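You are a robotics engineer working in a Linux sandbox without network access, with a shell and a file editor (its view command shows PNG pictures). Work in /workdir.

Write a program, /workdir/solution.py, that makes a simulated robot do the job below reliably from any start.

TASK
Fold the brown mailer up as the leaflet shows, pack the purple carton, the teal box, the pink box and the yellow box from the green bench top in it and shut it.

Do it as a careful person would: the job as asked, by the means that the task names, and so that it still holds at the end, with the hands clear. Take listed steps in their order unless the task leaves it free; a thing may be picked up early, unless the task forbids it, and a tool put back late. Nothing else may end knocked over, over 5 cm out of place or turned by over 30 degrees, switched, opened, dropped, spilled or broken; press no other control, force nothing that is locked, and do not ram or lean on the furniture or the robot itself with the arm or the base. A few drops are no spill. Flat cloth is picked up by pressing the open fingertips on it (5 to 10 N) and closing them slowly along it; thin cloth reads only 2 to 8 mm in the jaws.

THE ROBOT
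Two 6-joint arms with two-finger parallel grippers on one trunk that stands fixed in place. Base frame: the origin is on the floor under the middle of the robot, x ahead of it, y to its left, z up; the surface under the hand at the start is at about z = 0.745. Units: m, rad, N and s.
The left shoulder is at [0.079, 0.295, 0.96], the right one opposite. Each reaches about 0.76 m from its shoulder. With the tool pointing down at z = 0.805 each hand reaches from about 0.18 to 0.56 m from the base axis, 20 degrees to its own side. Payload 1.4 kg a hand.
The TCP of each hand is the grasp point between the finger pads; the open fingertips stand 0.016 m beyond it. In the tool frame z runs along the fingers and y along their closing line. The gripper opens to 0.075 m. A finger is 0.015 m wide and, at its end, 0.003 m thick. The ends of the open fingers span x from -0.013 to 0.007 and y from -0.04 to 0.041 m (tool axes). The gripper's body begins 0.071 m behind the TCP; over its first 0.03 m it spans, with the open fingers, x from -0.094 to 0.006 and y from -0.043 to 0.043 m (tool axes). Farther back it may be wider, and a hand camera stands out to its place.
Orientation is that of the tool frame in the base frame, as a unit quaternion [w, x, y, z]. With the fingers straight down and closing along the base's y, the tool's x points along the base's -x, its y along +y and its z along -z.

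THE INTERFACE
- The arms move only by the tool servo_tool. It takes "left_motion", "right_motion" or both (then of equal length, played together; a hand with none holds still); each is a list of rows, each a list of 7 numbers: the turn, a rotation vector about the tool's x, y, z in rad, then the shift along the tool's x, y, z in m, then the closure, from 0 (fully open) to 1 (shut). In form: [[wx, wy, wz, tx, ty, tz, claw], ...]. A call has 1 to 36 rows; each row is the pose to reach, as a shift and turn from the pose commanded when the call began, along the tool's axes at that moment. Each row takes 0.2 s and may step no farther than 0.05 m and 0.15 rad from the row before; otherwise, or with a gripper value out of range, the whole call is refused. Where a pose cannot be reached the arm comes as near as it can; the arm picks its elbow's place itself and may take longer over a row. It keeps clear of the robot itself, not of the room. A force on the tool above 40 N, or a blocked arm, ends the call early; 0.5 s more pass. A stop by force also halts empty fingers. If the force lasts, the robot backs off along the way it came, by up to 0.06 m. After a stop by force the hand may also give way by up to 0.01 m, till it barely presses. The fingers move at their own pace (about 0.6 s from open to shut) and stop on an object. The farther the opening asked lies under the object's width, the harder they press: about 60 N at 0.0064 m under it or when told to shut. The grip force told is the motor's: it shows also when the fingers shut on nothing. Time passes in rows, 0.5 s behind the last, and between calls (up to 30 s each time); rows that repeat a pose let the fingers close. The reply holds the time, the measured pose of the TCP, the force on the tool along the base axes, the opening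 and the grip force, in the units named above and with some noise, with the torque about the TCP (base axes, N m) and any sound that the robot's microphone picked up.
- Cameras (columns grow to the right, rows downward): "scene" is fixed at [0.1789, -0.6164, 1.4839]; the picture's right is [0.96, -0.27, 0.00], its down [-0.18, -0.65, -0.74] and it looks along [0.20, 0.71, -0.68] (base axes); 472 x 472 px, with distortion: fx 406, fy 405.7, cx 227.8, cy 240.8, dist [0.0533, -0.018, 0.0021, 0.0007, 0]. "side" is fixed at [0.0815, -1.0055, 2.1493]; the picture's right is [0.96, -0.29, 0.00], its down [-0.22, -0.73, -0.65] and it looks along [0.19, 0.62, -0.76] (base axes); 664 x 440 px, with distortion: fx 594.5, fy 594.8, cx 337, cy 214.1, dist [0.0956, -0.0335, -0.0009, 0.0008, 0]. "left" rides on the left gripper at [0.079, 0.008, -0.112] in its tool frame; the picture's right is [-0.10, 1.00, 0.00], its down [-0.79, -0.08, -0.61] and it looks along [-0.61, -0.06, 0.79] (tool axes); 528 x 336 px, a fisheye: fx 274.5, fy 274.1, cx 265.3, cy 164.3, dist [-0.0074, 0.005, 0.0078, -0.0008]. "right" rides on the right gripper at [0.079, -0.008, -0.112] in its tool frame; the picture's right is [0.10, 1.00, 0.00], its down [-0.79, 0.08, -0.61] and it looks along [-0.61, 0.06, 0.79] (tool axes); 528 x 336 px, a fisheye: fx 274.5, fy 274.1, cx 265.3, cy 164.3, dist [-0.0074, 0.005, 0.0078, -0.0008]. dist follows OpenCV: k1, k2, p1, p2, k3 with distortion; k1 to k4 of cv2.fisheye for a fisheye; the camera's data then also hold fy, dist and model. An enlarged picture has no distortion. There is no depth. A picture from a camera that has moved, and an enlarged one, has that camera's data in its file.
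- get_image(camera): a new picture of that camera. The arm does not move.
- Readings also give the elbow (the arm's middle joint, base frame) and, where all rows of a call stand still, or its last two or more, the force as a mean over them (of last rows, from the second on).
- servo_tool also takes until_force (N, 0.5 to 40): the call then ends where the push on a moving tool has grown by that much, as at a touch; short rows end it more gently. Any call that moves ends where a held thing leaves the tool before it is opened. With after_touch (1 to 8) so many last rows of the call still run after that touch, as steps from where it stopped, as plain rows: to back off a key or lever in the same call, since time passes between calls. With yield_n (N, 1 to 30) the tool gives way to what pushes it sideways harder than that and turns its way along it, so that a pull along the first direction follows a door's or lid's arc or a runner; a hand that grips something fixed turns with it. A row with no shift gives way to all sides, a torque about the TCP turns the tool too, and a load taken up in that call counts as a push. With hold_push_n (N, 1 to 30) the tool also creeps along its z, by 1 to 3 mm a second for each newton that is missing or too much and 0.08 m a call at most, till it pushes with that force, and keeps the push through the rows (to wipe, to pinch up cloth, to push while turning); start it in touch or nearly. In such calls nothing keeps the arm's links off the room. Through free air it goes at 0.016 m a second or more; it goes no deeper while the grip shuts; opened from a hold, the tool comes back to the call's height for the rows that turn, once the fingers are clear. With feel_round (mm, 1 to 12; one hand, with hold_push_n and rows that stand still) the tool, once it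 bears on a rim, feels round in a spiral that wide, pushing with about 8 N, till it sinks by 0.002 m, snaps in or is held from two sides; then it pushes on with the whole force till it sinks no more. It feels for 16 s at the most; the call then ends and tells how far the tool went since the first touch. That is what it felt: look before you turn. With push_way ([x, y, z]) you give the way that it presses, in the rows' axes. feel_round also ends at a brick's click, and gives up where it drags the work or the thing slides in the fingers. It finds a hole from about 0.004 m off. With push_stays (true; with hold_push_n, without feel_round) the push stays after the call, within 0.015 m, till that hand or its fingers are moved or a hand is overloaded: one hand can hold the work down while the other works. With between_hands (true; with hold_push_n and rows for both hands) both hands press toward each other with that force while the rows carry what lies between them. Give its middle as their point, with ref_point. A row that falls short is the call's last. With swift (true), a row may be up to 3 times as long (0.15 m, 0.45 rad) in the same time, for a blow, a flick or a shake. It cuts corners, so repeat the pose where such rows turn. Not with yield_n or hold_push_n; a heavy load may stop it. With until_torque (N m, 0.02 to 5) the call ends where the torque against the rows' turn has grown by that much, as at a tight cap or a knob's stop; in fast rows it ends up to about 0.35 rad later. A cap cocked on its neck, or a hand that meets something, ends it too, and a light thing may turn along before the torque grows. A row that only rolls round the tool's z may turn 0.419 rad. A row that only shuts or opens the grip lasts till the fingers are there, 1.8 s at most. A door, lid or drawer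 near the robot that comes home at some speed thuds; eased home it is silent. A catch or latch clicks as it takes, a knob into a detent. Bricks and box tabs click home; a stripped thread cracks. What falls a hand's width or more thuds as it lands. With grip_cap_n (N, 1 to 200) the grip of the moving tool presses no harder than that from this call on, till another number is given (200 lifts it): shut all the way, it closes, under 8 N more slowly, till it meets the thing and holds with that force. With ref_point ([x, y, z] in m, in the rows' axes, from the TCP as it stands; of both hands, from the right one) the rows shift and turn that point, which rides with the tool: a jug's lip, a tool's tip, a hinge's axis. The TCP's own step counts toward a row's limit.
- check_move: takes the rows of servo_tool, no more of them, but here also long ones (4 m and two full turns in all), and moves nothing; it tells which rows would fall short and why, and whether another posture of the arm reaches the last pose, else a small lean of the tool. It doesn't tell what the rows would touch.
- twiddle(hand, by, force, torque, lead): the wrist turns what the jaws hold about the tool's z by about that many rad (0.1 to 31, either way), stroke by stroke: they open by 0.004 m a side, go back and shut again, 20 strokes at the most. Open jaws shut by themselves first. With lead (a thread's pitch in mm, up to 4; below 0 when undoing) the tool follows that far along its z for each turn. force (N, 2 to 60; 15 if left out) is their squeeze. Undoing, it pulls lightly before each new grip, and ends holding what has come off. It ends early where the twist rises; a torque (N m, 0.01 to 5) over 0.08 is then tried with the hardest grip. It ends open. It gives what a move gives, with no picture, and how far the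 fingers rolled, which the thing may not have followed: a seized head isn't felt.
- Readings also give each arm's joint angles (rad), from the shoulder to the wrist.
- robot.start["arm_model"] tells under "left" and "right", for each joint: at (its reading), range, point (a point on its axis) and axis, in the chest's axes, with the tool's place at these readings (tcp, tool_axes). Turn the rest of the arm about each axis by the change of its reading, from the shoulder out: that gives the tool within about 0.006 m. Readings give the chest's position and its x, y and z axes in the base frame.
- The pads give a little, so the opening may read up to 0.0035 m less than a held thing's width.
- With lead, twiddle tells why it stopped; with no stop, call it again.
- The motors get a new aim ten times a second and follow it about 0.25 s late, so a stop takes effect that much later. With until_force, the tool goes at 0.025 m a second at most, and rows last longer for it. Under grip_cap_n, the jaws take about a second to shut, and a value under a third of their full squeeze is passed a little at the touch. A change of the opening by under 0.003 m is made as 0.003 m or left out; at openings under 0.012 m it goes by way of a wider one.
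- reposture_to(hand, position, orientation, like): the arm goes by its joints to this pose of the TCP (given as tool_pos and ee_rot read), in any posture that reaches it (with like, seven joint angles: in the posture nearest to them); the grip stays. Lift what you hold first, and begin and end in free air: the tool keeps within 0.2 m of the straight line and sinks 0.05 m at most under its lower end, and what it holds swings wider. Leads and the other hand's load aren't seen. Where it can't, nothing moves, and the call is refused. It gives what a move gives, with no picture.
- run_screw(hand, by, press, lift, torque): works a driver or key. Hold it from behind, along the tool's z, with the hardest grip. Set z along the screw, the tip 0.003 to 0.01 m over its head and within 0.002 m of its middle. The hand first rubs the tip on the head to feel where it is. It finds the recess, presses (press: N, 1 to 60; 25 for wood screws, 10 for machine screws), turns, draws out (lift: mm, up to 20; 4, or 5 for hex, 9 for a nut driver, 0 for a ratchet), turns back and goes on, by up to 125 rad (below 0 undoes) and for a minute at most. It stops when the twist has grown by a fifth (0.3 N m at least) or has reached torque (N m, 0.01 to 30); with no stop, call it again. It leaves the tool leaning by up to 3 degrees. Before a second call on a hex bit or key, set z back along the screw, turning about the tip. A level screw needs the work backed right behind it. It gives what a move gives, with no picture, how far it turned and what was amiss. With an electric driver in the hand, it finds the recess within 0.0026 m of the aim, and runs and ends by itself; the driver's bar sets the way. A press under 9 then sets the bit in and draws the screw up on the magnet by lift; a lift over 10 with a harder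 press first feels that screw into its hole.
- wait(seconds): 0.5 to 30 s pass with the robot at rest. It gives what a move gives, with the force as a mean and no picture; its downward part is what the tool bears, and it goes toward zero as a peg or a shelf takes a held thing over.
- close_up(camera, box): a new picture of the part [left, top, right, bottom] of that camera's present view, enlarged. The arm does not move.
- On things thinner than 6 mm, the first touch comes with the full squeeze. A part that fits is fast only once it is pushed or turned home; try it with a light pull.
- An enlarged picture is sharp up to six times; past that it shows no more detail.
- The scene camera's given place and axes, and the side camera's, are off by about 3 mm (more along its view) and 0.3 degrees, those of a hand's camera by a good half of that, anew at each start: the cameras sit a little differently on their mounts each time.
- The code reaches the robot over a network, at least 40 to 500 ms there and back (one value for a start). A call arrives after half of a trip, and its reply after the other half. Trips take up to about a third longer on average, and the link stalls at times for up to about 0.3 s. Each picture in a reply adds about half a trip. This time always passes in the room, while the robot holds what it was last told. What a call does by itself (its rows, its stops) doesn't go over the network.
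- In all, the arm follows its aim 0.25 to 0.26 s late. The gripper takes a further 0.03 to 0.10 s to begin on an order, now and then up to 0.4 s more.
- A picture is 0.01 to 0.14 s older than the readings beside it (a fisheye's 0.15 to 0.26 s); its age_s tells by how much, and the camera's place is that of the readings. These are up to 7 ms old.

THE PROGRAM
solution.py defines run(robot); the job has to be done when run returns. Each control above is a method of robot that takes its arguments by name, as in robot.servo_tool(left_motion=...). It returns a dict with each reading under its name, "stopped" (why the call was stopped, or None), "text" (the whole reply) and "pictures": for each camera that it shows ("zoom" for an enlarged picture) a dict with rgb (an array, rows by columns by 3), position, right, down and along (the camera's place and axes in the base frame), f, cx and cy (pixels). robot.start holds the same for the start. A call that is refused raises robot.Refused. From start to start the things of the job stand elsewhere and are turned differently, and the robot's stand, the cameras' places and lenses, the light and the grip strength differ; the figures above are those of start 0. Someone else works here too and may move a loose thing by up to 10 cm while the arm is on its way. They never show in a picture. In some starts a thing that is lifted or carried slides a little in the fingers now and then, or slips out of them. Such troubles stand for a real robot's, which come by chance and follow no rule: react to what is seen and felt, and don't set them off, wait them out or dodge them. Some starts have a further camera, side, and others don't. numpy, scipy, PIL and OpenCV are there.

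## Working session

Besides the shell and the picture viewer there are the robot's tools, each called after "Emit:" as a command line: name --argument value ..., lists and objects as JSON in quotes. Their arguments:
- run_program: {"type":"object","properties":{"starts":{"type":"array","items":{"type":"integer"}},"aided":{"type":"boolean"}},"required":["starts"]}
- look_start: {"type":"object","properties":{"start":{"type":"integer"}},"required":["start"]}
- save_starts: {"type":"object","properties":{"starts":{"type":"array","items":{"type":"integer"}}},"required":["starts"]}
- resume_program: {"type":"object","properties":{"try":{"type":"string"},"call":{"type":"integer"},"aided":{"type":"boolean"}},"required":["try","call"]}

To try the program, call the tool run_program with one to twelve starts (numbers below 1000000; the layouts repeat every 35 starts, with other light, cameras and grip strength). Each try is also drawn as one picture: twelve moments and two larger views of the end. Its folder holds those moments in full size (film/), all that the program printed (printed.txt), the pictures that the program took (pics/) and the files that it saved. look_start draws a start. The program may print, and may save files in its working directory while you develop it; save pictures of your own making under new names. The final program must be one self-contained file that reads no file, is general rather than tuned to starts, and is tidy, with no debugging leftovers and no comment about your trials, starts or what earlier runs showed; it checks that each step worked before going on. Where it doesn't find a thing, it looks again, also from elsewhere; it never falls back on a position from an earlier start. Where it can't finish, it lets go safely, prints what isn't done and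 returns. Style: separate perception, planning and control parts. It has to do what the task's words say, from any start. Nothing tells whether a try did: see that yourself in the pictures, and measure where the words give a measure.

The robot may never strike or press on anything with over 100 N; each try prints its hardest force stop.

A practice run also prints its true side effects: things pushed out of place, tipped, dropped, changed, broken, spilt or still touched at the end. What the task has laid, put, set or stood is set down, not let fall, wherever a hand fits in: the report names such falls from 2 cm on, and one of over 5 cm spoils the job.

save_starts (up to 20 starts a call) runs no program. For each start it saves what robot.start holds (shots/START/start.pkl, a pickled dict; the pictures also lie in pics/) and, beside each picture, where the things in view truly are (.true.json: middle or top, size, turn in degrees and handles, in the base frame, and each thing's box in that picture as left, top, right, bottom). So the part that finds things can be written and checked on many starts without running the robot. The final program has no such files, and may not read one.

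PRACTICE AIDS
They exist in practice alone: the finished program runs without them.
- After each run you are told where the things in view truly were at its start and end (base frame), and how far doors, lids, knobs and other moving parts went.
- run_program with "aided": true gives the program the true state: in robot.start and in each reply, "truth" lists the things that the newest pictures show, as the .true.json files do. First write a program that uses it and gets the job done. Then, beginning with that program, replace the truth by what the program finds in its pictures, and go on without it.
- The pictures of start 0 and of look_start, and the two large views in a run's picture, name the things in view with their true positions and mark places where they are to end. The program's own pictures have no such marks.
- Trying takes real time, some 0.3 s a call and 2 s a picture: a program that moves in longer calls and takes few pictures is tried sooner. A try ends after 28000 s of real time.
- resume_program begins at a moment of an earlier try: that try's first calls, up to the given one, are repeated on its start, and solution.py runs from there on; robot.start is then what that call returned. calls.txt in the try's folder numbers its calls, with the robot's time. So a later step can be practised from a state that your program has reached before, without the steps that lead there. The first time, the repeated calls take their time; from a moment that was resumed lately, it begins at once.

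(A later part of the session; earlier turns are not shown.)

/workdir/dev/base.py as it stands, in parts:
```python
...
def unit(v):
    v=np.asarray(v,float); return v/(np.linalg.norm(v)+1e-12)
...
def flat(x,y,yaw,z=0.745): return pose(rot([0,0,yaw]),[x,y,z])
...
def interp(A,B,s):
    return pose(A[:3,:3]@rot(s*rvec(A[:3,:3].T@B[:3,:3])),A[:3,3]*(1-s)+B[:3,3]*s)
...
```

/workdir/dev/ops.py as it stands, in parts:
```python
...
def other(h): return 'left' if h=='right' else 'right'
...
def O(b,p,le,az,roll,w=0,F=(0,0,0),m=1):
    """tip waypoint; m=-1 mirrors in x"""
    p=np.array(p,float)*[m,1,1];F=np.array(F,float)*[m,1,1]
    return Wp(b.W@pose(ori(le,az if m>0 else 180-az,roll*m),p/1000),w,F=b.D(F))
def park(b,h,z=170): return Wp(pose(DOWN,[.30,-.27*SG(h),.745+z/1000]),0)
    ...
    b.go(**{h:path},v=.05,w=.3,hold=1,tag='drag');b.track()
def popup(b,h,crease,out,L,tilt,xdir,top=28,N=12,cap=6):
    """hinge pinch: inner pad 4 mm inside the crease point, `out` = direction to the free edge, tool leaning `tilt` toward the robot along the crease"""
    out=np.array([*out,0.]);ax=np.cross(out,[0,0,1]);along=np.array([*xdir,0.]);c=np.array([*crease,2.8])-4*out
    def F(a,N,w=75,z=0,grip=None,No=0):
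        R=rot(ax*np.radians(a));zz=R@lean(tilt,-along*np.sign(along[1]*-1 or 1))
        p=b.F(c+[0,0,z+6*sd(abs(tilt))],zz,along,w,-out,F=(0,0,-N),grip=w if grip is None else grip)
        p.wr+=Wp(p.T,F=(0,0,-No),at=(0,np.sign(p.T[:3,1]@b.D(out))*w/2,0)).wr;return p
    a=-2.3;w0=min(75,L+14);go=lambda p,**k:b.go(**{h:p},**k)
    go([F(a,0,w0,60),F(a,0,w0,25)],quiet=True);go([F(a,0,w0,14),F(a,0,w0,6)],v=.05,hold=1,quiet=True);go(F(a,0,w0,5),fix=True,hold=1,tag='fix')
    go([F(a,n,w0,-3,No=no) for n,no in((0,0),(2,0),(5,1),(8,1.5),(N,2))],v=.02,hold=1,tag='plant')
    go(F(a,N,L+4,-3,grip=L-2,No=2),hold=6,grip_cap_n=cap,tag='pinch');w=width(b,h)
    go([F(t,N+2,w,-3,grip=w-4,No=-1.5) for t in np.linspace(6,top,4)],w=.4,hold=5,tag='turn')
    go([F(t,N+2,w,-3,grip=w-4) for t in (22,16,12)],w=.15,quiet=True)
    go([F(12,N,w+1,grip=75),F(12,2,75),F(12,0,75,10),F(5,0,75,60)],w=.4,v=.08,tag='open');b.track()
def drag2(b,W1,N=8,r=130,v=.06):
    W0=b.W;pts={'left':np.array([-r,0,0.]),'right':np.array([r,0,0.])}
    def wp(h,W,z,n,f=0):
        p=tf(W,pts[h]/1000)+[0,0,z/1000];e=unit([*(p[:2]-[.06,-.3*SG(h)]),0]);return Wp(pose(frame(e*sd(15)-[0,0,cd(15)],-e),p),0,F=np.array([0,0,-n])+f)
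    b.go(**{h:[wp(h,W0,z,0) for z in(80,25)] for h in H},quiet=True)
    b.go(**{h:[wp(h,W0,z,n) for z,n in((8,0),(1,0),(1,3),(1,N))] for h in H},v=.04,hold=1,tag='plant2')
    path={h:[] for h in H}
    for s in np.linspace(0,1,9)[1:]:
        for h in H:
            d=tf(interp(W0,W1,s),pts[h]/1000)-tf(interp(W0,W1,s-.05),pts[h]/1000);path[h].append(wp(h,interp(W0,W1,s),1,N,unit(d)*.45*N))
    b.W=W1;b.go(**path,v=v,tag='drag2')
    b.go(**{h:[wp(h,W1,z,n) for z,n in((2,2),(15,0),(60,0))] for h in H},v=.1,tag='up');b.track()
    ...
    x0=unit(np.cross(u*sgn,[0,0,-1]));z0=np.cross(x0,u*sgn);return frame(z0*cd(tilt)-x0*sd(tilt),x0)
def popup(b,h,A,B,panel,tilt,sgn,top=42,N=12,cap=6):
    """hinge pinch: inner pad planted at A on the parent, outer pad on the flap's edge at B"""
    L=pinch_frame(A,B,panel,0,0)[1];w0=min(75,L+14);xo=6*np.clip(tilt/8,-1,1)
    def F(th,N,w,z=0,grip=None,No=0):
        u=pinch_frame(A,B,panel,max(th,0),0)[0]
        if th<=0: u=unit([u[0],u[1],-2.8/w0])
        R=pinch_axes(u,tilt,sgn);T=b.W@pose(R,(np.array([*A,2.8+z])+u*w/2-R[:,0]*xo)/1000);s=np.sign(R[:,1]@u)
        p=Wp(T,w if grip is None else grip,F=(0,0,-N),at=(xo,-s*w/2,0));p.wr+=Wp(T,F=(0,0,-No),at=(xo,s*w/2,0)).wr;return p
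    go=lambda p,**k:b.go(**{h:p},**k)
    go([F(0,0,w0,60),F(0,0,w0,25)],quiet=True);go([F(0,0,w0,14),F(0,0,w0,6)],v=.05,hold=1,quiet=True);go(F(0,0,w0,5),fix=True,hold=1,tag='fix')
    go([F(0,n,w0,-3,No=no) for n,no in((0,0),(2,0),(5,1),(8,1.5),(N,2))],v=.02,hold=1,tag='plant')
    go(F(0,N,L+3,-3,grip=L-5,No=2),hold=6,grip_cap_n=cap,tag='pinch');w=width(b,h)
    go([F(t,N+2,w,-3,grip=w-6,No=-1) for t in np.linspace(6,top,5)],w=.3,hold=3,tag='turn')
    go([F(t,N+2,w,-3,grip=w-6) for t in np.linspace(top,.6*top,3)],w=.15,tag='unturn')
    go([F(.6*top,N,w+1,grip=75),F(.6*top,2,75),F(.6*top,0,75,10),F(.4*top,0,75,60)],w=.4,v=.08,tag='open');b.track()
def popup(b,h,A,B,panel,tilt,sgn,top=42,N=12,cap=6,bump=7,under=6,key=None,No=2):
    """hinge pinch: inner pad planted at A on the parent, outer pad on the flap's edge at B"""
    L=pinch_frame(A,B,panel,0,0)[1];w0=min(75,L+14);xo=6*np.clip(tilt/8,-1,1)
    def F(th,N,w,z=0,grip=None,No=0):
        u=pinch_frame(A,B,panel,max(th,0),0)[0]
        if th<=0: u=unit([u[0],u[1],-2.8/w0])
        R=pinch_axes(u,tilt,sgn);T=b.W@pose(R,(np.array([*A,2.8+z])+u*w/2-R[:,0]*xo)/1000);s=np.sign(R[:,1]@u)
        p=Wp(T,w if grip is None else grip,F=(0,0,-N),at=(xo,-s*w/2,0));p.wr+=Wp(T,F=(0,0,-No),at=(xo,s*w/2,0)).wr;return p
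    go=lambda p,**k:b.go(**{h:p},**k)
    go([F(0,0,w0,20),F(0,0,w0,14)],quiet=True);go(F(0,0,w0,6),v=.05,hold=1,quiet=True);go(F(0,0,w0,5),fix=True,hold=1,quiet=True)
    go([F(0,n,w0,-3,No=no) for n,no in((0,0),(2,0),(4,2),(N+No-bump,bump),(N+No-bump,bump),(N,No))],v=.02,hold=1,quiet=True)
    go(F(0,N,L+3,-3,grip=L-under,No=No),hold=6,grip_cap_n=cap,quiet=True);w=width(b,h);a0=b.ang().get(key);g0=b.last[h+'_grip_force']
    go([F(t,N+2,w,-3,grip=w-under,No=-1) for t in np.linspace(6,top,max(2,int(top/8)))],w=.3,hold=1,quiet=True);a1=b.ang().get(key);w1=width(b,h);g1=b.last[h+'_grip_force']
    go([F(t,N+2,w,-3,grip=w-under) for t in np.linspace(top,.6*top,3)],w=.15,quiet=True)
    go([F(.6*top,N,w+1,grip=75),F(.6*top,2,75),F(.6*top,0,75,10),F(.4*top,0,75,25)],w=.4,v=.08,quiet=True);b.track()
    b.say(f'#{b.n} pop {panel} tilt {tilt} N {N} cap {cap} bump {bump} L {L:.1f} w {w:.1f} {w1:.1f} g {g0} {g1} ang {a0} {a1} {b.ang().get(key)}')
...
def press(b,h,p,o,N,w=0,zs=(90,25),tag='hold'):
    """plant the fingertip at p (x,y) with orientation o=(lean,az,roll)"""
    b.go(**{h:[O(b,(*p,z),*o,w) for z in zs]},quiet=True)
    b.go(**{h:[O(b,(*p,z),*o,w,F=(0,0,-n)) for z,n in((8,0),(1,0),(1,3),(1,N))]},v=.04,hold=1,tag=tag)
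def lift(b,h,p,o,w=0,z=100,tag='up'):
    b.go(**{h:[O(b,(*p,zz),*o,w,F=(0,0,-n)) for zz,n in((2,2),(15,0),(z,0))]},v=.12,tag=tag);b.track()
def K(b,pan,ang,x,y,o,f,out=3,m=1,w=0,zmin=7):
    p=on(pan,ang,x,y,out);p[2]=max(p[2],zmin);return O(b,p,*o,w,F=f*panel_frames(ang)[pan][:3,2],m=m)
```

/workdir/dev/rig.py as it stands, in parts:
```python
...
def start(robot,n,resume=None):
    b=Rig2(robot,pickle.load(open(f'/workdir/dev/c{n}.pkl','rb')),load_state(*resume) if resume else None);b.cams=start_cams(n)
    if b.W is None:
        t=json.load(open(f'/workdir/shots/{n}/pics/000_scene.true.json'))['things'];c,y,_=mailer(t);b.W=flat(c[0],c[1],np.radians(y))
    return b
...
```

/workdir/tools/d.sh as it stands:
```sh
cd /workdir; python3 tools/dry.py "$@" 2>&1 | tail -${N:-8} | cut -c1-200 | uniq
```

View /workdir/v/a.png

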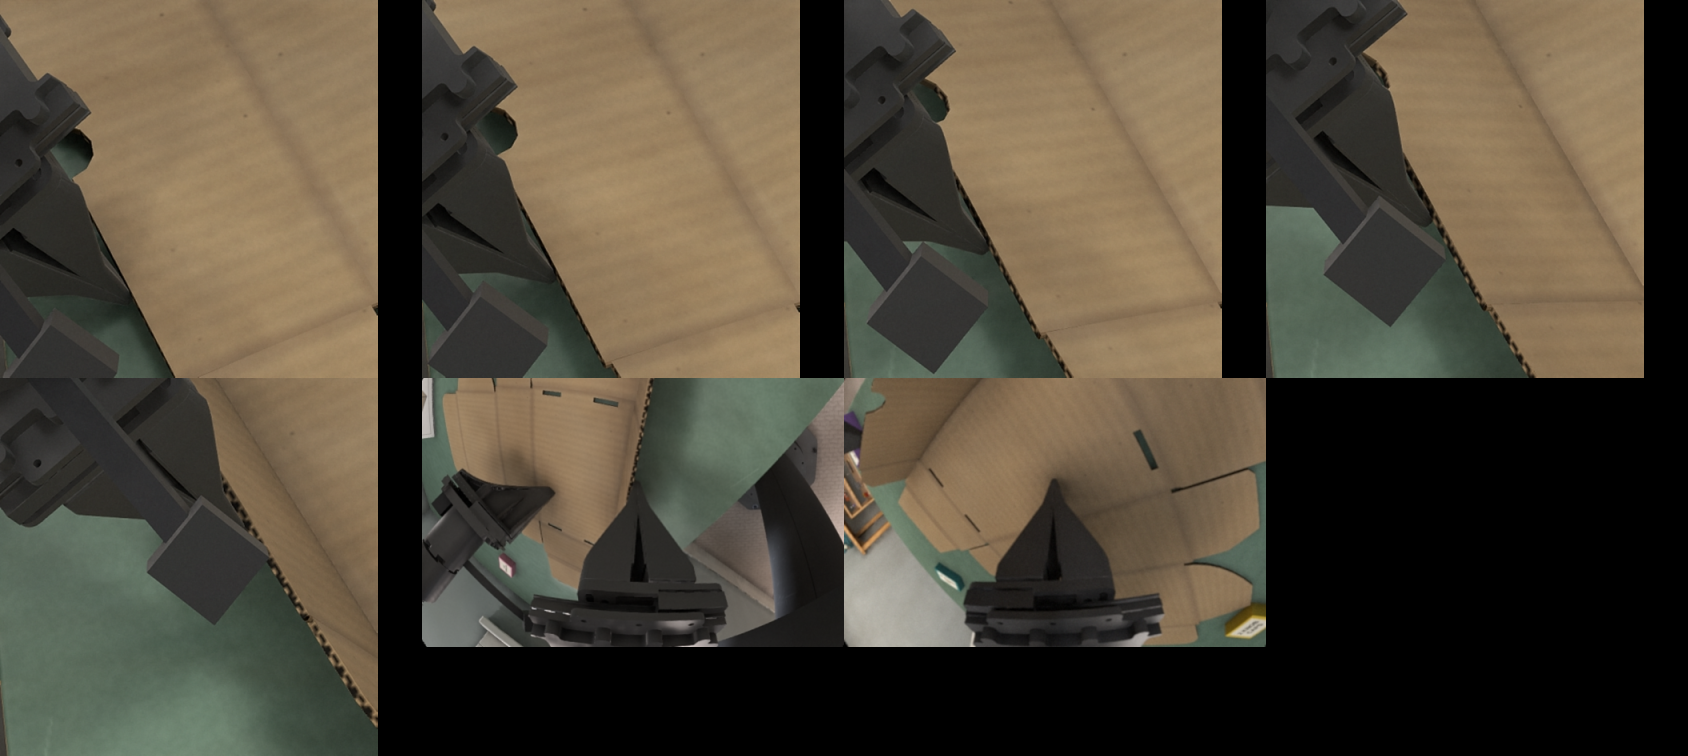

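```bash
cd /workdir; python3 - <<'E'
s=open('dev/ops.py').read()
i=s.index('def popup(b,h,crease');j=s.index('def drag2');s=s[:i]+s[j:]
i=s.index('def popup(b,h,A,B');j=s.index('def popup(b,h,A,B',i+10);s=s[:i]+s[j:]
s=s.replace("No=-1) for t in np.linspace(6,top,max(2,int(top/8)))],w=.3,hold=1","No=-min(4,t/6)) for t in np.linspace(7,top,max(2,int(top/7)))],w=.72,df=20,hold=1")
s+='''
def soft(b,h,n):
    """mm per N along n (base axes) at the fingertip"""
    t=b.kin[h].jac(b.qd[h])[1].T@Wp(b.aim(h),F=n).wr;return 1000*(t*t)@(1/KP+FLEX)
def push(b,h,fn,stages,holder=None,v=.05,tag='push',extra=0,settle=2,step=8):
    """fn(t,extra)->Wp whose force is along the pushing direction; the force is corrected by the lag after each stage"""
    t0=stages[0]
    for i,t1 in enumerate(list(stages[1:])+[stages[-1]]*settle):
        P=[fn(t,extra) for t in np.linspace(t0,t1,int(abs(t1-t0)/step)+2)[1:]];kw={h:P}
        if holder: kw[other(h)]=[holder(p.wr[:3]) for p in P]
        b.go(**kw,v=v,hold=1,quiet=True);b.log(f'{tag} {t1} x{extra:.1f}',[h]);t0=t1
        n=unit(fn(t1,5).wr[:3]);lag=(b.aim(h)-b.tip(h))[:3,3]@n*1000
        if i>=len(stages)-2 and lag<2: break
        extra=np.clip(extra+.9*lag/soft(b,h,n),-3,5)
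    return extra
'''
open('dev/ops.py','w').write(s)
E
cat > solution.py <<'E'
import sys; sys.path.insert(0,'/workdir/dev')
from ops import *
RESUME=('040_start24',9)
@guarded
def run(robot):
    b=start(robot,24,RESUME);b.W=flat(.43,.038,np.radians(-73))
    b.go(right=park(b,'right'),quiet=True)
    popup(b,'left',(-55,-59),(-55,-127),'front',10,-1,top=33,key='front',N=16,cap=12)
    P,o=(-10,35),(18,165,90);press(b,'left',P,o,20)
    def hold(F):
        e=O(b,(*P,1),*o);return Wp(e.T,0,F=np.array([-.6*F[0],-.6*F[1],-20]))
    def A(t,f,s=12):
        k=max(0,56-t);ang=dict(front=t);return K(b,'front',ang,40,-127+s*cd(k),(25,-85,90),f,out=3+s*sd(k))
    b.go(right=[O(b,(40,-140,z),25,-85,90) for z in(90,30)],quiet=True);b.go(right=O(b,(40,-138,8),25,-85,90),v=.05,hold=1,tag='pre')
    f=lambda t:np.interp(t,[12,30,90,143],[0,3.5,5,6])
    x=push(b,'right',lambda t,x:A(t,f(t)+x*min(1,(t-12)/20)),[12,40,75,110,143],hold);b.see((0,0,30),150)
    P_=[A(t,max(0,(6+x)*(t-88)/55)) for t in(135,125,115,105,95,85,70)];b.go(right=P_,left=[hold(p.wr[:3]) for p in P_],v=.04,hold=1,tag='back')
    b.go(right=[O(b,(70,-110,120),20,-60,90),park(b,'right')],quiet=True);lift(b,'left',P,o);b.see((0,0,30),200)
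E
sh tools/d.sh 24
```

```text
!! body  right -1
!! body pre right -2
!! arms  -6
!! arms back -6
#30 up l(-15 40 97) e(-5 5 -3) r(1 2 0) F(0.6 -0.7 2.0) R(0 0 0) w0.0 
```

```bash
cd /workdir; ls; ls dev tools; cat solution.py; cat dev/ops.py
```

```text
dev
pics
runs
shots
solution.py
start0
tools
v
dev:
__pycache__
arm.py
base.py
c13.pkl
c24.pkl
cal13.pkl
cal13b.pkl
fast.py
model.py
ops.py
rig.py
shape.py

tools:
body.py
body2.py
cal.py
cal2.py
cal3.py
cal4.py
clear.py
clear2.py
clear3.py
clear4.py
d.sh
dry.py
flex.py
flex2.py
flex3.py
geo.py
last.sh
mont.py
rect.py
show.sh
stiff.py
tops.py
import sys; sys.path.insert(0,'/workdir/dev')
from ops import *
RESUME=('040_start24',9)
@guarded
def run(robot):
    b=start(robot,24,RESUME);b.W=flat(.43,.038,np.radians(-73))
    b.go(right=park(b,'right'),quiet=True)
    popup(b,'left',(-55,-59),(-55,-127),'front',10,-1,top=33,key='front',N=16,cap=12)
    P,o=(-10,35),(18,165,90);press(b,'left',P,o,20)
    def hold(F):
        e=O(b,(*P,1),*o);return Wp(e.T,0,F=np.array([-.6*F[0],-.6*F[1],-20]))
    def A(t,f,s=12):
        k=max(0,56-t);ang=dict(front=t);return K(b,'front',ang,40,-127+s*cd(k),(25,-85,90),f,out=3+s*sd(k))
    b.go(right=[O(b,(40,-140,z),25,-85,90) for z in(90,30)],quiet=True);b.go(right=O(b,(40,-138,8),25,-85,90),v=.05,hold=1,tag='pre')
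    f=lambda t:np.interp(t,[12,30,90,143],[0,3.5,5,6])
    x=push(b,'right',lambda t,x:A(t,f(t)+x*min(1,(t-12)/20)),[12,40,75,110,143],hold);b.see((0,0,30),150)
    P_=[A(t,max(0,(6+x)*(t-88)/55)) for t in(135,125,115,105,95,85,70)];b.go(right=P_,left=[hold(p.wr[:3]) for p in P_],v=.04,hold=1,tag='back')
    b.go(right=[O(b,(70,-110,120),20,-60,90),park(b,'right')],quiet=True);lift(b,'left',P,o);b.see((0,0,30),200)
from fast import *
def other(h): return 'left' if h=='right' else 'right'
def SG(h): return 1 if h=='right' else -1
def width(b,h): return b.last[h+'_grip_width']*1000
def O(b,p,le,az,roll,w=0,F=(0,0,0),m=1):
    """tip waypoint; m=-1 mirrors in x"""
    p=np.array(p,float)*[m,1,1];F=np.array(F,float)*[m,1,1]
    return Wp(b.W@pose(ori(le,az if m>0 else 180-az,roll*m),p/1000),w,F=b.D(F))
def park(b,h,z=170): return Wp(pose(DOWN,[.30,-.27*SG(h),.745+z/1000]),0)
def hold_wp(b,p,z,N,le=35,w=75): return b.T([p[0],p[1],z],lean(le,(0,1)),(0,-1,0),w,F=(0,0,-N))
def hold(b,h,p,N=20,le=35,w=75,zs=(120,30)):
    b.go(**{h:[hold_wp(b,p,z,0,le,w) for z in zs]},quiet=True)
    b.go(**{h:[hold_wp(b,p,z,n,le,w) for z,n in((8,0),(2,0),(2,3),(2,N))]},v=.04,hold=1,tag='hold')
def unhold(b,h,p,le=35,w=75,z=100):
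    b.go(**{h:[hold_wp(b,p,zz,n,le,w) for zz,n in((3,2),(15,0),(z,0))]},v=.1,tag='unhold');b.track()
def drag(b,h,p,W1,N=10,le=35,w=75):
    W0=b.W;path=[];d=tf(W1,np.array([*p,0])/1000)-tf(W0,np.array([*p,0])/1000)
    for s in np.linspace(0,1,7):
        b.W=interp(W0,W1,s);e=hold_wp(b,p,2,N,le,w);path.append(Wp(e.T,w,F=np.array([0,0,-N])+(d/max(np.linalg.norm(d),.005)*.3*N if s>0 else 0)))
    b.go(**{h:path},v=.05,w=.3,hold=1,tag='drag');b.track()
def drag2(b,W1,N=8,r=130,v=.06):
    W0=b.W;pts={'left':np.array([-r,0,0.]),'right':np.array([r,0,0.])}
    def wp(h,W,z,n,f=0):
        p=tf(W,pts[h]/1000)+[0,0,z/1000];e=unit([*(p[:2]-[.06,-.3*SG(h)]),0]);return Wp(pose(frame(e*sd(15)-[0,0,cd(15)],-e),p),0,F=np.array([0,0,-n])+f)
    b.go(**{h:[wp(h,W0,z,0) for z in(80,25)] for h in H},quiet=True)
    b.go(**{h:[wp(h,W0,z,n) for z,n in((8,0),(1,0),(1,3),(1,N))] for h in H},v=.04,hold=1,tag='plant2')
    path={h:[] for h in H}
    for s in np.linspace(0,1,9)[1:]:
        for h in H:
            d=tf(interp(W0,W1,s),pts[h]/1000)-tf(interp(W0,W1,s-.05),pts[h]/1000);path[h].append(wp(h,interp(W0,W1,s),1,N,unit(d)*.45*N))
    b.W=W1;b.go(**path,v=v,tag='drag2')
    b.go(**{h:[wp(h,W1,z,n) for z,n in((2,2),(15,0),(60,0))] for h in H},v=.1,tag='up');b.track()
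def pinch_frame(A,B,panel,th,tilt,z0=2.8):
    """tool axes (mailer frame), with tool y along +-(B-A); tilt about the closing line toward the camera side; returns R, u, width"""
    Bt=tf(panel_frames({panel:th})[panel],np.array([*B,0])/1000)*1000;Bt[2]+=1.4;u=Bt-[*A,z0];w=np.linalg.norm(u);u/=w
    return u,w
def pinch_axes(u,tilt,sgn):
    x0=unit(np.cross(u*sgn,[0,0,-1]));z0=np.cross(x0,u*sgn);return frame(z0*cd(tilt)-x0*sd(tilt),x0)
def popup(b,h,A,B,panel,tilt,sgn,top=42,N=12,cap=6,bump=7,under=6,key=None,No=2):
    """hinge pinch: inner pad planted at A on the parent, outer pad on the flap's edge at B"""
    L=pinch_frame(A,B,panel,0,0)[1];w0=min(75,L+14);xo=6*np.clip(tilt/8,-1,1)
    def F(th,N,w,z=0,grip=None,No=0):
        u=pinch_frame(A,B,panel,max(th,0),0)[0]
        if th<=0: u=unit([u[0],u[1],-2.8/w0])
        R=pinch_axes(u,tilt,sgn);T=b.W@pose(R,(np.array([*A,2.8+z])+u*w/2-R[:,0]*xo)/1000);s=np.sign(R[:,1]@u)
        p=Wp(T,w if grip is None else grip,F=(0,0,-N),at=(xo,-s*w/2,0));p.wr+=Wp(T,F=(0,0,-No),at=(xo,s*w/2,0)).wr;return p
    go=lambda p,**k:b.go(**{h:p},**k)
    go([F(0,0,w0,20),F(0,0,w0,14)],quiet=True);go(F(0,0,w0,6),v=.05,hold=1,quiet=True);go(F(0,0,w0,5),fix=True,hold=1,quiet=True)
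    go([F(0,n,w0,-3,No=no) for n,no in((0,0),(2,0),(4,2),(N+No-bump,bump),(N+No-bump,bump),(N,No))],v=.02,hold=1,quiet=True)
    go(F(0,N,L+3,-3,grip=L-under,No=No),hold=6,grip_cap_n=cap,quiet=True);w=width(b,h);a0=b.ang().get(key);g0=b.last[h+'_grip_force']
    go([F(t,N+2,w,-3,grip=w-under,No=-min(4,t/6)) for t in np.linspace(7,top,max(2,int(top/7)))],w=.72,df=20,hold=1,quiet=True);a1=b.ang().get(key);w1=width(b,h);g1=b.last[h+'_grip_force']
    go([F(t,N+2,w,-3,grip=w-under) for t in np.linspace(top,.6*top,3)],w=.15,quiet=True)
    go([F(.6*top,N,w+1,grip=75),F(.6*top,2,75),F(.6*top,0,75,10),F(.4*top,0,75,25)],w=.4,v=.08,quiet=True);b.track()
    b.say(f'#{b.n} pop {panel} tilt {tilt} N {N} cap {cap} bump {bump} L {L:.1f} w {w:.1f} {w1:.1f} g {g0} {g1} ang {a0} {a1} {b.ang().get(key)}')
def chk(h,W,p,R,ang,w=0,other=None,skip=()):
    m,tab,gap,tr,og,q,X,rad=score(h,W,R[None],p,ang,w,other=other,skip=skip)
    return f"m{m[0]:.2f} q3 {q[0,2]:.1f} tb{tab[0]:.0f} gp{gap[0]:.0f} tr{tr[0]:.0f} ot{og[0]:.0f}",(X[0],rad)
def press(b,h,p,o,N,w=0,zs=(90,25),tag='hold'):
    """plant the fingertip at p (x,y) with orientation o=(lean,az,roll)"""
    b.go(**{h:[O(b,(*p,z),*o,w) for z in zs]},quiet=True)
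    b.go(**{h:[O(b,(*p,z),*o,w,F=(0,0,-n)) for z,n in((8,0),(1,0),(1,3),(1,N))]},v=.04,hold=1,tag=tag)
def lift(b,h,p,o,w=0,z=100,tag='up'):
    b.go(**{h:[O(b,(*p,zz),*o,w,F=(0,0,-n)) for zz,n in((2,2),(15,0),(z,0))]},v=.12,tag=tag);b.track()
def K(b,pan,ang,x,y,o,f,out=3,m=1,w=0,zmin=7):
    p=on(pan,ang,x,y,out);p[2]=max(p[2],zmin);return O(b,p,*o,w,F=f*panel_frames(ang)[pan][:3,2],m=m)

def soft(b,h,n):
    """mm per N along n (base axes) at the fingertip"""
    t=b.kin[h].jac(b.qd[h])[1].T@Wp(b.aim(h),F=n).wr;return 1000*(t*t)@(1/KP+FLEX)
def push(b,h,fn,stages,holder=None,v=.05,tag='push',extra=0,settle=2,step=8):
    """fn(t,extra)->Wp whose force is along the pushing direction; the force is corrected by the lag after each stage"""
    t0=stages[0]
    for i,t1 in enumerate(list(stages[1:])+[stages[-1]]*settle):
        P=[fn(t,extra) for t in np.linspace(t0,t1,int(abs(t1-t0)/step)+2)[1:]];kw={h:P}
        if holder: kw[other(h)]=[holder(p.wr[:3]) for p in P]
        b.go(**kw,v=v,hold=1,quiet=True);b.log(f'{tag} {t1} x{extra:.1f}',[h]);t0=t1
        n=unit(fn(t1,5).wr[:3]);lag=(b.aim(h)-b.tip(h))[:3,3]@n*1000
        if i>=len(stages)-2 and lag<2: break
        extra=np.clip(extra+.9*lag/soft(b,h,n),-3,5)
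    return extra
```

```bash
cd /workdir; cat dev/rig.py; cat dev/fast.py
```

```text
from arm import *
KP=np.array([80,80,80,10,10,10.]);FLEX=np.array([1,1,1,7.5,7.5,7.5])*1e-3
class Abort(Exception): pass
class Wp:
    """fingertip pose, opening (mm), force (base axes) exerted at tool point `at` (mm from the tip centre), extra torque"""
    def __init__(s,T,w=None,F=(0,0,0),at=(0,0,0),M=(0,0,0)):
        s.T=T;s.w=w;F=np.asarray(F,float);s.wr=np.r_[F,np.cross(T[:3,:3]@(TIP+np.array(at)/1000),F)+M]
class Rig2(Rig):
    def __init__(s,robot,cal,state=None):
        super().__init__(robot,cal,state);s.wr={h:np.zeros(6) for h in H};s.bias={h:np.zeros(6) for h in H};s.W=None;s.truth=robot.start.get('truth')
        if state: s.wr,s.W,s.bias=state['wr'],state['W'],state['bias']
        s.t0=time.time()
    def save(s):
        s.states[s.n]=pickle.loads(pickle.dumps({k:getattr(s,k) for k in ('C','g','qd','way','n','wr','W','bias')}));pickle.dump(s.states,open('states.pkl','wb'))
    def track(s):
        if s.truth and any(x['name']=='brown mailer' for x in s.truth):
            c,y,_=mailer(s.truth);s.W=flat(c[0],c[1],np.radians(y))
    def ang(s): return {k.replace('right ','R').replace('left ','L').replace(' wall','').replace(' ','_'):v for k,v in angles(s.truth or []).items()}
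    def D(s,v): return s.W[:3,:3]@np.asarray(v,float)
    def ql(s,h):
        q=s.q(h);qc=s.kin[h].ik(s.C[h],q)[0];return q-FLEX*KP*(qc-q)
    def true(s,h,q=None): return true_pose(s.kin[h],s.cal[h],s.ql(h),0)
    def force(s,h):
        q=s.q(h);qc=s.kin[h].ik(s.C[h],q)[0];way=s.way[h];tau=KP*(qc-q-way*np.where(way>0,FRIC_P,FRIC_N));Jm=s.kin[h].jac(q)[1]
        w=1/(KP*FRIC_P);return np.linalg.lstsq(Jm[:3].T*w[:,None],tau*w,rcond=None)[0]
    def go(s,v=0.15,w=0.7,tag='',hold=0,quiet=False,df=6,fix=False,**kw):
        paths={h:kw.pop(h) for h in H if h in kw};paths={h:(p if isinstance(p,list) else [p]) for h,p in paths.items()}
        cur={h:(s.aim(h),s.wr[h],s.g[h]) for h in paths};R={h:[] for h in paths}
        for i in range(max(len(p) for p in paths.values())):
            nxt={}
            for h,p in paths.items():
                e=p[min(i,len(p)-1)];e=e if isinstance(e,Wp) else Wp(e);nxt[h]=(e.T,e.wr,cur[h][2] if e.w is None else G(e.w))
            k=1
            for h in paths:
                d=inv(cur[h][0])@nxt[h][0];k=max(k,int(np.ceil(max(np.linalg.norm(d[:3,3])/(v*.2),np.linalg.norm(rvec(d[:3,:3]))/(w*.2),np.linalg.norm((cur[h][1]-nxt[h][1])[:3])/df)-1e-6)))
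            for h in paths: R[h]+=[(interp(cur[h][0],nxt[h][0],j/k),cur[h][1]+(nxt[h][1]-cur[h][1])*j/k,nxt[h][2]) for j in range(1,k+1)]
            cur=nxt
        out={};QC={h:[] for h in R}
        for h in R:
            q=s.qd[h];way=s.way[h].copy();out[h]=[];ref=s.ql(h) if fix else q.copy()
            for T,wr,g in R[h]:
                qn,e=s.solve(h,T,q)
                if e>2e-3: s.say('!! reach',tag,h,round(e,4),np.round(qn,2));raise Abort
                d=qn-ref;mv=np.abs(d)>.002;way[mv]=np.sign(d[mv]);ref[mv]=qn[mv];q=qn
                qc=q+way*np.where(way>0,FRIC_P,FRIC_N)*(1+FLEX*KP)+s.kin[h].jac(q)[1].T@wr*(1/KP+FLEX)+s.bias[h]
                if (qc<s.kin[h].rng[:,0]).any() or (qc>s.kin[h].rng[:,1]).any(): s.say('!! limit',tag,h,np.round(qc,2));raise Abort
                out[h].append((s.kin[h].fk(qc),g,q,way.copy(),wr));QC[h].append(qc)
            out[h]+=[out[h][-1]]*hold
        cl=min(clearance(s.kin,{h:out[h][i][2] if h in mv else s.qd[h] for h in H},{h:.075*(1-(out[h][i][1] if h in mv else s.g[h])) for h in H}) for i in range(len(next(iter(out.values())))) for mv in ([list(out)]+[[h] for h in out] if len(out)>1 else [list(out)]))
        if cl<8: s.say('!! arms',tag,round(cl))
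        for h in out:
            bd=min(body_gap(s.kin[h],q,.075*(1-e[1])) for e,q in zip(out[h],QC[h]))
            far=max(np.linalg.norm((e[0]-s.kin[h].fk(e[2]))[:3,3]) for e in out[h])
            if far>.12: s.say('!! offset',tag,h,round(far*1000))
            if bd<0: s.say('!! body',tag,h,round(bd))
        o2={h:[] for h in out};cur=dict(s.C)
        for i in range(len(next(iter(out.values())))):
            Dl=[inv(cur[h])@out[h][i][0] for h in out];k=int(max(max(np.linalg.norm(d[:3,3])/.049,np.linalg.norm(rvec(d[:3,:3]))/.148) for d in Dl))+1
            for h in out: o2[h]+=[(interp(cur[h],out[h][i][0],j/k),*out[h][i][1:]) for j in range(1,k+1)];cur[h]=out[h][i][0]
        n=len(next(iter(o2.values())))
        for a in range(0,n,36):
            args={}
            for h in o2:
                Ci=inv(s.C[h]);args[h+'_motion']=[[*rvec((Ci@e[0])[:3,:3]).tolist(),*(Ci@e[0])[:3,3].tolist(),float(e[1])] for e in o2[h][a:a+36]]
            r=s.r.servo_tool(**args,**kw);s.last=r;s.n+=1;s.truth=r.get('truth')
            for h in o2: s.C[h],s.g[h],s.qd[h],s.way[h],s.wr[h]=o2[h][min(a+36,n)-1]
            if r['stopped'] or 'out of reach' in r['text']:
                for h in o2: s.C[h]=s.M(h);s.qd[h]=s.q(h);s.wr[h]=np.zeros(6)
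                s.log(tag,list(o2));s.say(r['stopped'])
                if 'until_force' not in kw and 'left the tool' not in (r['stopped'] or ''): raise Abort
                return r
        s.save()
        if not quiet: s.log(tag,list(o2))
        return r
    def log(s,tag,hs=H):
        r=s.last;Wi=inv(s.W);s.save();f=lambda v,d=0:'('+' '.join(f'{x:.{d}f}' for x in v)+')';L=[]
        for h in hs:
            T=Wi@s.tip(h);A=Wi@s.aim(h)
            L.append(f"{h[0]}{f(T[:3,3]*1000)} e{f((T-A)[:3,3]*1000)} r{f(np.degrees(rvec(T[:3,:3]@A[:3,:3].T)))} F{f(Wi[:3,:3]@s.force(h),1)} R{f(Wi[:3,:3]@r[h+'_wrist_force'])} w{r[h+'_grip_width']*1000:.1f}")
        b=brief(r['truth']) if r.get('truth') else '';same=b==getattr(s,'lastb',None);s.lastb=b
        s.say(f"#{s.n} {tag}",*L,'' if same else '| '+b,*[l for l in r['text'].split('\n') if not l.startswith(('t:','left_','right_','left joints','right joints','chest','stops so far')) and l not in (r['stopped'] or '')])
    def see(s,P=(0,0,20),rad=200,c='scene'):
        cam=s.zoom(c,tf(s.W,np.array(P)/1000),rad/1000);s.save();return cam
    def F(s,p,z,x,w,toward,**k):
        """waypoint that puts the pad of the finger lying on the side `toward` at p"""
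        T=s.P(p,z,x);sg=np.sign(T[:3,1]@s.D(toward));F=s.D(k.pop('F',(0,0,0)))
        return Wp(off(T,y=-sg*w/2),k.pop('grip',w),F=F,at=(0,sg*w/2,0),**k)
    def T(s,p,z=(0,0,-1),x=(0,-1,0),w=None,F=(0,0,0)): return Wp(s.P(p,z,x),w,F=s.D(F))
def start(robot,n,resume=None):
    b=Rig2(robot,pickle.load(open(f'/workdir/dev/c{n}.pkl','rb')),load_state(*resume) if resume else None);b.cams=start_cams(n)
    if b.W is None:
        t=json.load(open(f'/workdir/shots/{n}/pics/000_scene.true.json'))['things'];c,y,_=mailer(t);b.W=flat(c[0],c[1],np.radians(y))
    return b
def guarded(f):
    def run(robot):
        try: f(robot)
        except Abort: pass
    return run
def lean(a,d): 
    """tool z that points down and by a degrees toward the horizontal direction d"""
    return np.array([d[0]*sd(a),d[1]*sd(a),-cd(a)])
HS=np.array([[-3,0,5,9],[-15,0,-30,16],[-85,0,-65,16],[-85,35,-78,14],[-85,-35,-78,14],[-20,35,-82,14],[-20,-35,-82,14],[88,0,-110,16],[35,0,-118,8],[-45,0,-125,32]])/1000
def hull(k,q,w):
    T,P,A=k.chain(q);t=np.linspace(0,1,6)[:,None];c=np.vstack([HS[:2,:3]+[0,w/2,0],HS[:2,:3]-[0,w/2,0],HS[2:,:3]])
    return np.vstack([P[i]+(P[i+1]-P[i])*t for i in (2,3,4)]+[tf(T,c)]),np.r_[np.repeat([.044,.052,.04],6),HS[:2,3],HS[:,3]]
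def clearance(kin,q,w):
    (a,r),(b,_)=[hull(kin[h],q[h],w[h]) for h in H];return (np.linalg.norm(a[:,None]-b[None],axis=2)-r[:,None]-r[None]).min()*1000
def body_gap(k,q,w):
    p,r=hull(k,q,w);e=np.maximum(p[:,[0,2]]-[.175,.885],0);d=(np.linalg.norm(e,axis=1)-r).min()
    return 1000*min(d,(np.linalg.norm(p[18:]-k.P[1],axis=1)-r[18:]-.075).min())
from shape import *
RNG=KIN['right'].rng
def ik_all(h,R,p):
    """R (n,3,3), p (n,3) fingertip poses -> q (n,6), ok, wrist point, j4 point, elbow"""
    sg=1 if h=='right' else -1
    Pw=p+R@(np.array([-.044,0,-.1663])-TIP);d=Pw-[.06,-.3*sg,.96];phi=np.arctan2(d[:,1],d[:,0])
    er=np.c_[np.cos(phi),np.sin(phi),0*phi];el=np.c_[-np.sin(phi),np.cos(phi),0*phi];z=R[:,:,2]
    y5=np.arcsin(np.clip((z*el).sum(1),-1,1));pit=np.arctan2(-z[:,2],(z*er).sum(1));pit=np.where(pit<-1.6,pit+2*np.pi,pit)
    r=np.hypot(d[:,0],d[:,1])-.02-.074*np.cos(pit);hh=d[:,2]+.074*np.sin(pit)
    a,b,be=.264,np.hypot(.245,.06),np.arctan2(.06,.245);D=np.hypot(r,hh);c=(D*D-a*a-b*b)/(2*a*b);ok=np.abs(c)<1
    g=np.arccos(np.clip(c,-1,1));q2=np.arctan2(r,hh)-np.arctan2(b*np.sin(g),a+b*np.cos(g));q3=g+be;q4=pit-q2-q3+np.pi/2
    x0=-np.sin(pit)[:,None]*er-np.cos(pit)[:,None]*[0,0,1];y0=np.cross(z,x0);r6=np.arctan2((R[:,:,0]*y0).sum(1),(R[:,:,0]*x0).sum(1))
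    q=np.c_[sg*phi,q2,q3,q4,np.pi/2-sg*y5,sg*r6];S=np.array([.06,-.3*sg,.96])
    return q,ok,Pw,S+er*(.02+r)[:,None]+hh[:,None]*[0,0,1],S+er*(.02+a*np.sin(q2))[:,None]+(a*np.cos(q2))[:,None]*[0,0,1]
def margin(q,ok): return np.where(ok,np.minimum((q-RNG[:,0]-[0,0,.45,0,0,0]).min(1),(RNG[:,1]-q).min(1)),-1)
def hand_pts(w):
    P=[]
    for d in (14,22,32,45,58,72,87):
        t=np.interp(d,[0,28,70,87],[2.5,7,25,25]);fl=np.interp(d,[0,8,87],[6,8,88])
        for x in np.linspace(7,-fl,int(fl/20)+2):
            for s in(1,-1): P.append([x,s*(w/2+t),-d,0])
    for d in(87,117):
        for x in(8,-26,-60,-95):
            for y in(-50,-17,17,50): P.append([x,y,-d,0])
    P+=[[90,0,-128,20],[70,0,-128,16],[40,0,-128,9],[-44,0,-130,36],[-44,0,-160,36],[-44,0,-182,42]]
    return np.array(P)
RECT={n:(np.min(v[1],0),np.max(v[1],0)) for n,v in PANELS.items()}
def score(h,W,Rm,p,ang,w=0,skip=(),other=None,trunk=.17):
    """Rm (n,3,3) tool axes in the mailer frame, p tip (mm) -> joint margin, table gap, panel gap, trunk gap, other-arm gap"""
    p=np.broadcast_to(np.asarray(p,float),(len(Rm),3));R=W[:3,:3]@Rm;q,ok,Pw,P4,P3=ik_all(h,R,tf(W,p/1000));m=margin(q,ok)
    hp=hand_pts(w);X=p[:,None]+np.einsum('nij,kj->nki',Rm,hp[:,:3]);Wi=inv(W)
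    L=np.stack([tf(Wi,x)*1000 for x in(Pw,P4,(P4*3+P3)/4,(P4+P3)/2,P3)],1);X=np.concatenate([X,L],1);rad=np.r_[hp[:,3],42,45,40,40,45]
    far=np.r_[hp[:,2]<-40,[True]*5];tab=(X[:,:,2]-rad)[:,far].min(1);tab=np.minimum(tab,(X[:,:,2]-rad).min(1)+8)
    F=panel_frames(ang);gap=np.full(len(R),999.)
    for n,(lo,hi) in RECT.items():
        if n in skip or abs(F[n][2,2]-1)<1e-6 and F[n][2,3]<.003: continue
        Y=tf(inv(F[n]),X/1000)*1000;e=np.maximum(np.maximum(lo-Y[...,:2],Y[...,:2]-hi),0)
        if n[:4]=='wing': e[...,0]=np.maximum(e[...,0],((np.abs(Y[...,0])-107)-(Y[...,1]-135))*.7)
        gap=np.minimum(gap,(np.sqrt((e*e).sum(2)+Y[...,2]**2)-rad-1.4+np.r_[np.clip(45+hp[:,2],0,99)*.4,[0]*5]).min(1))
    B=tf(W,X/1000);e=np.maximum(B[...,[0,2]]-[trunk,.885],0);tr=(np.linalg.norm(e,axis=2)*1000-rad).min(1)
    og=np.full(len(R),999.)
    if other is not None:
        o,r=other;og=(np.linalg.norm(X[:,:,None]-o[None,None],axis=3)-rad[None,:,None]-r[None,None]).min((1,2))-20
    return m,tab,gap,tr,og,q,X,rad
def ori(lean_,az,roll):
    """tool leaning by lean_ with its body toward azimuth az (mailer frame); roll 0 = flat side up/inward"""
    lean_,az,roll=np.broadcast_arrays(*[np.radians(np.asarray(v,float)) for v in(lean_,az,roll)])
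    u=np.stack([np.cos(az),np.sin(az),0*az],-1);z=-u*np.sin(lean_)[...,None]-np.cos(lean_)[...,None]*[0,0,1]
    x0=-u*np.cos(lean_)[...,None]+np.sin(lean_)[...,None]*[0,0,1];x=x0*np.cos(roll)[...,None]+np.cross(z,x0)*np.sin(roll)[...,None]
    return np.stack([x,np.cross(z,x),z],-1)
def on(panel,ang,x,y,out=0):
    """point (mm, mailer frame) on a panel, `out` beyond its outer (under) face"""
    return tf(panel_frames(ang)[panel],np.array([x,y,-1.4-out])/1000)*1000
def best(h,W,p,ang,leans=range(0,90,5),azs=range(-180,180,15),rolls=range(-180,180,30),n=3,side=None,**k):
    g=np.array(np.meshgrid(leans,azs,rolls)).reshape(3,-1).T;Rm=ori(*g.T)
    q,ok,*_=ik_all(h,W[:3,:3]@Rm,np.tile(tf(W,np.array(p)/1000),(len(g),1)));keep=margin(q,ok)>.05
    if side is not None: keep&=Rm[:,:,2]@side<0
    g,Rm=g[keep],Rm[keep]
    if not len(g): return []
    m,tab,gap,tr,og,q,_,_=score(h,W,Rm,p,ang,**k);s=np.min([m*80,tab,gap+8,tr+5,og],0);i=np.argsort(-s)[:n]
    return [(tuple(int(v) for v in g[j]),round(m[j],2),int(tab[j]),int(gap[j]),int(tr[j]),int(og[j])) for j in i]
if __name__=='__main__':
    for h in H:
        q=np.array([.3,.7,1.3,.6,1.2,.5]);T=KIN[h].fk(q)@pose(p=TIP);print(ik_all(h,T[None,:3,:3],T[None,:3,3])[0])
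```

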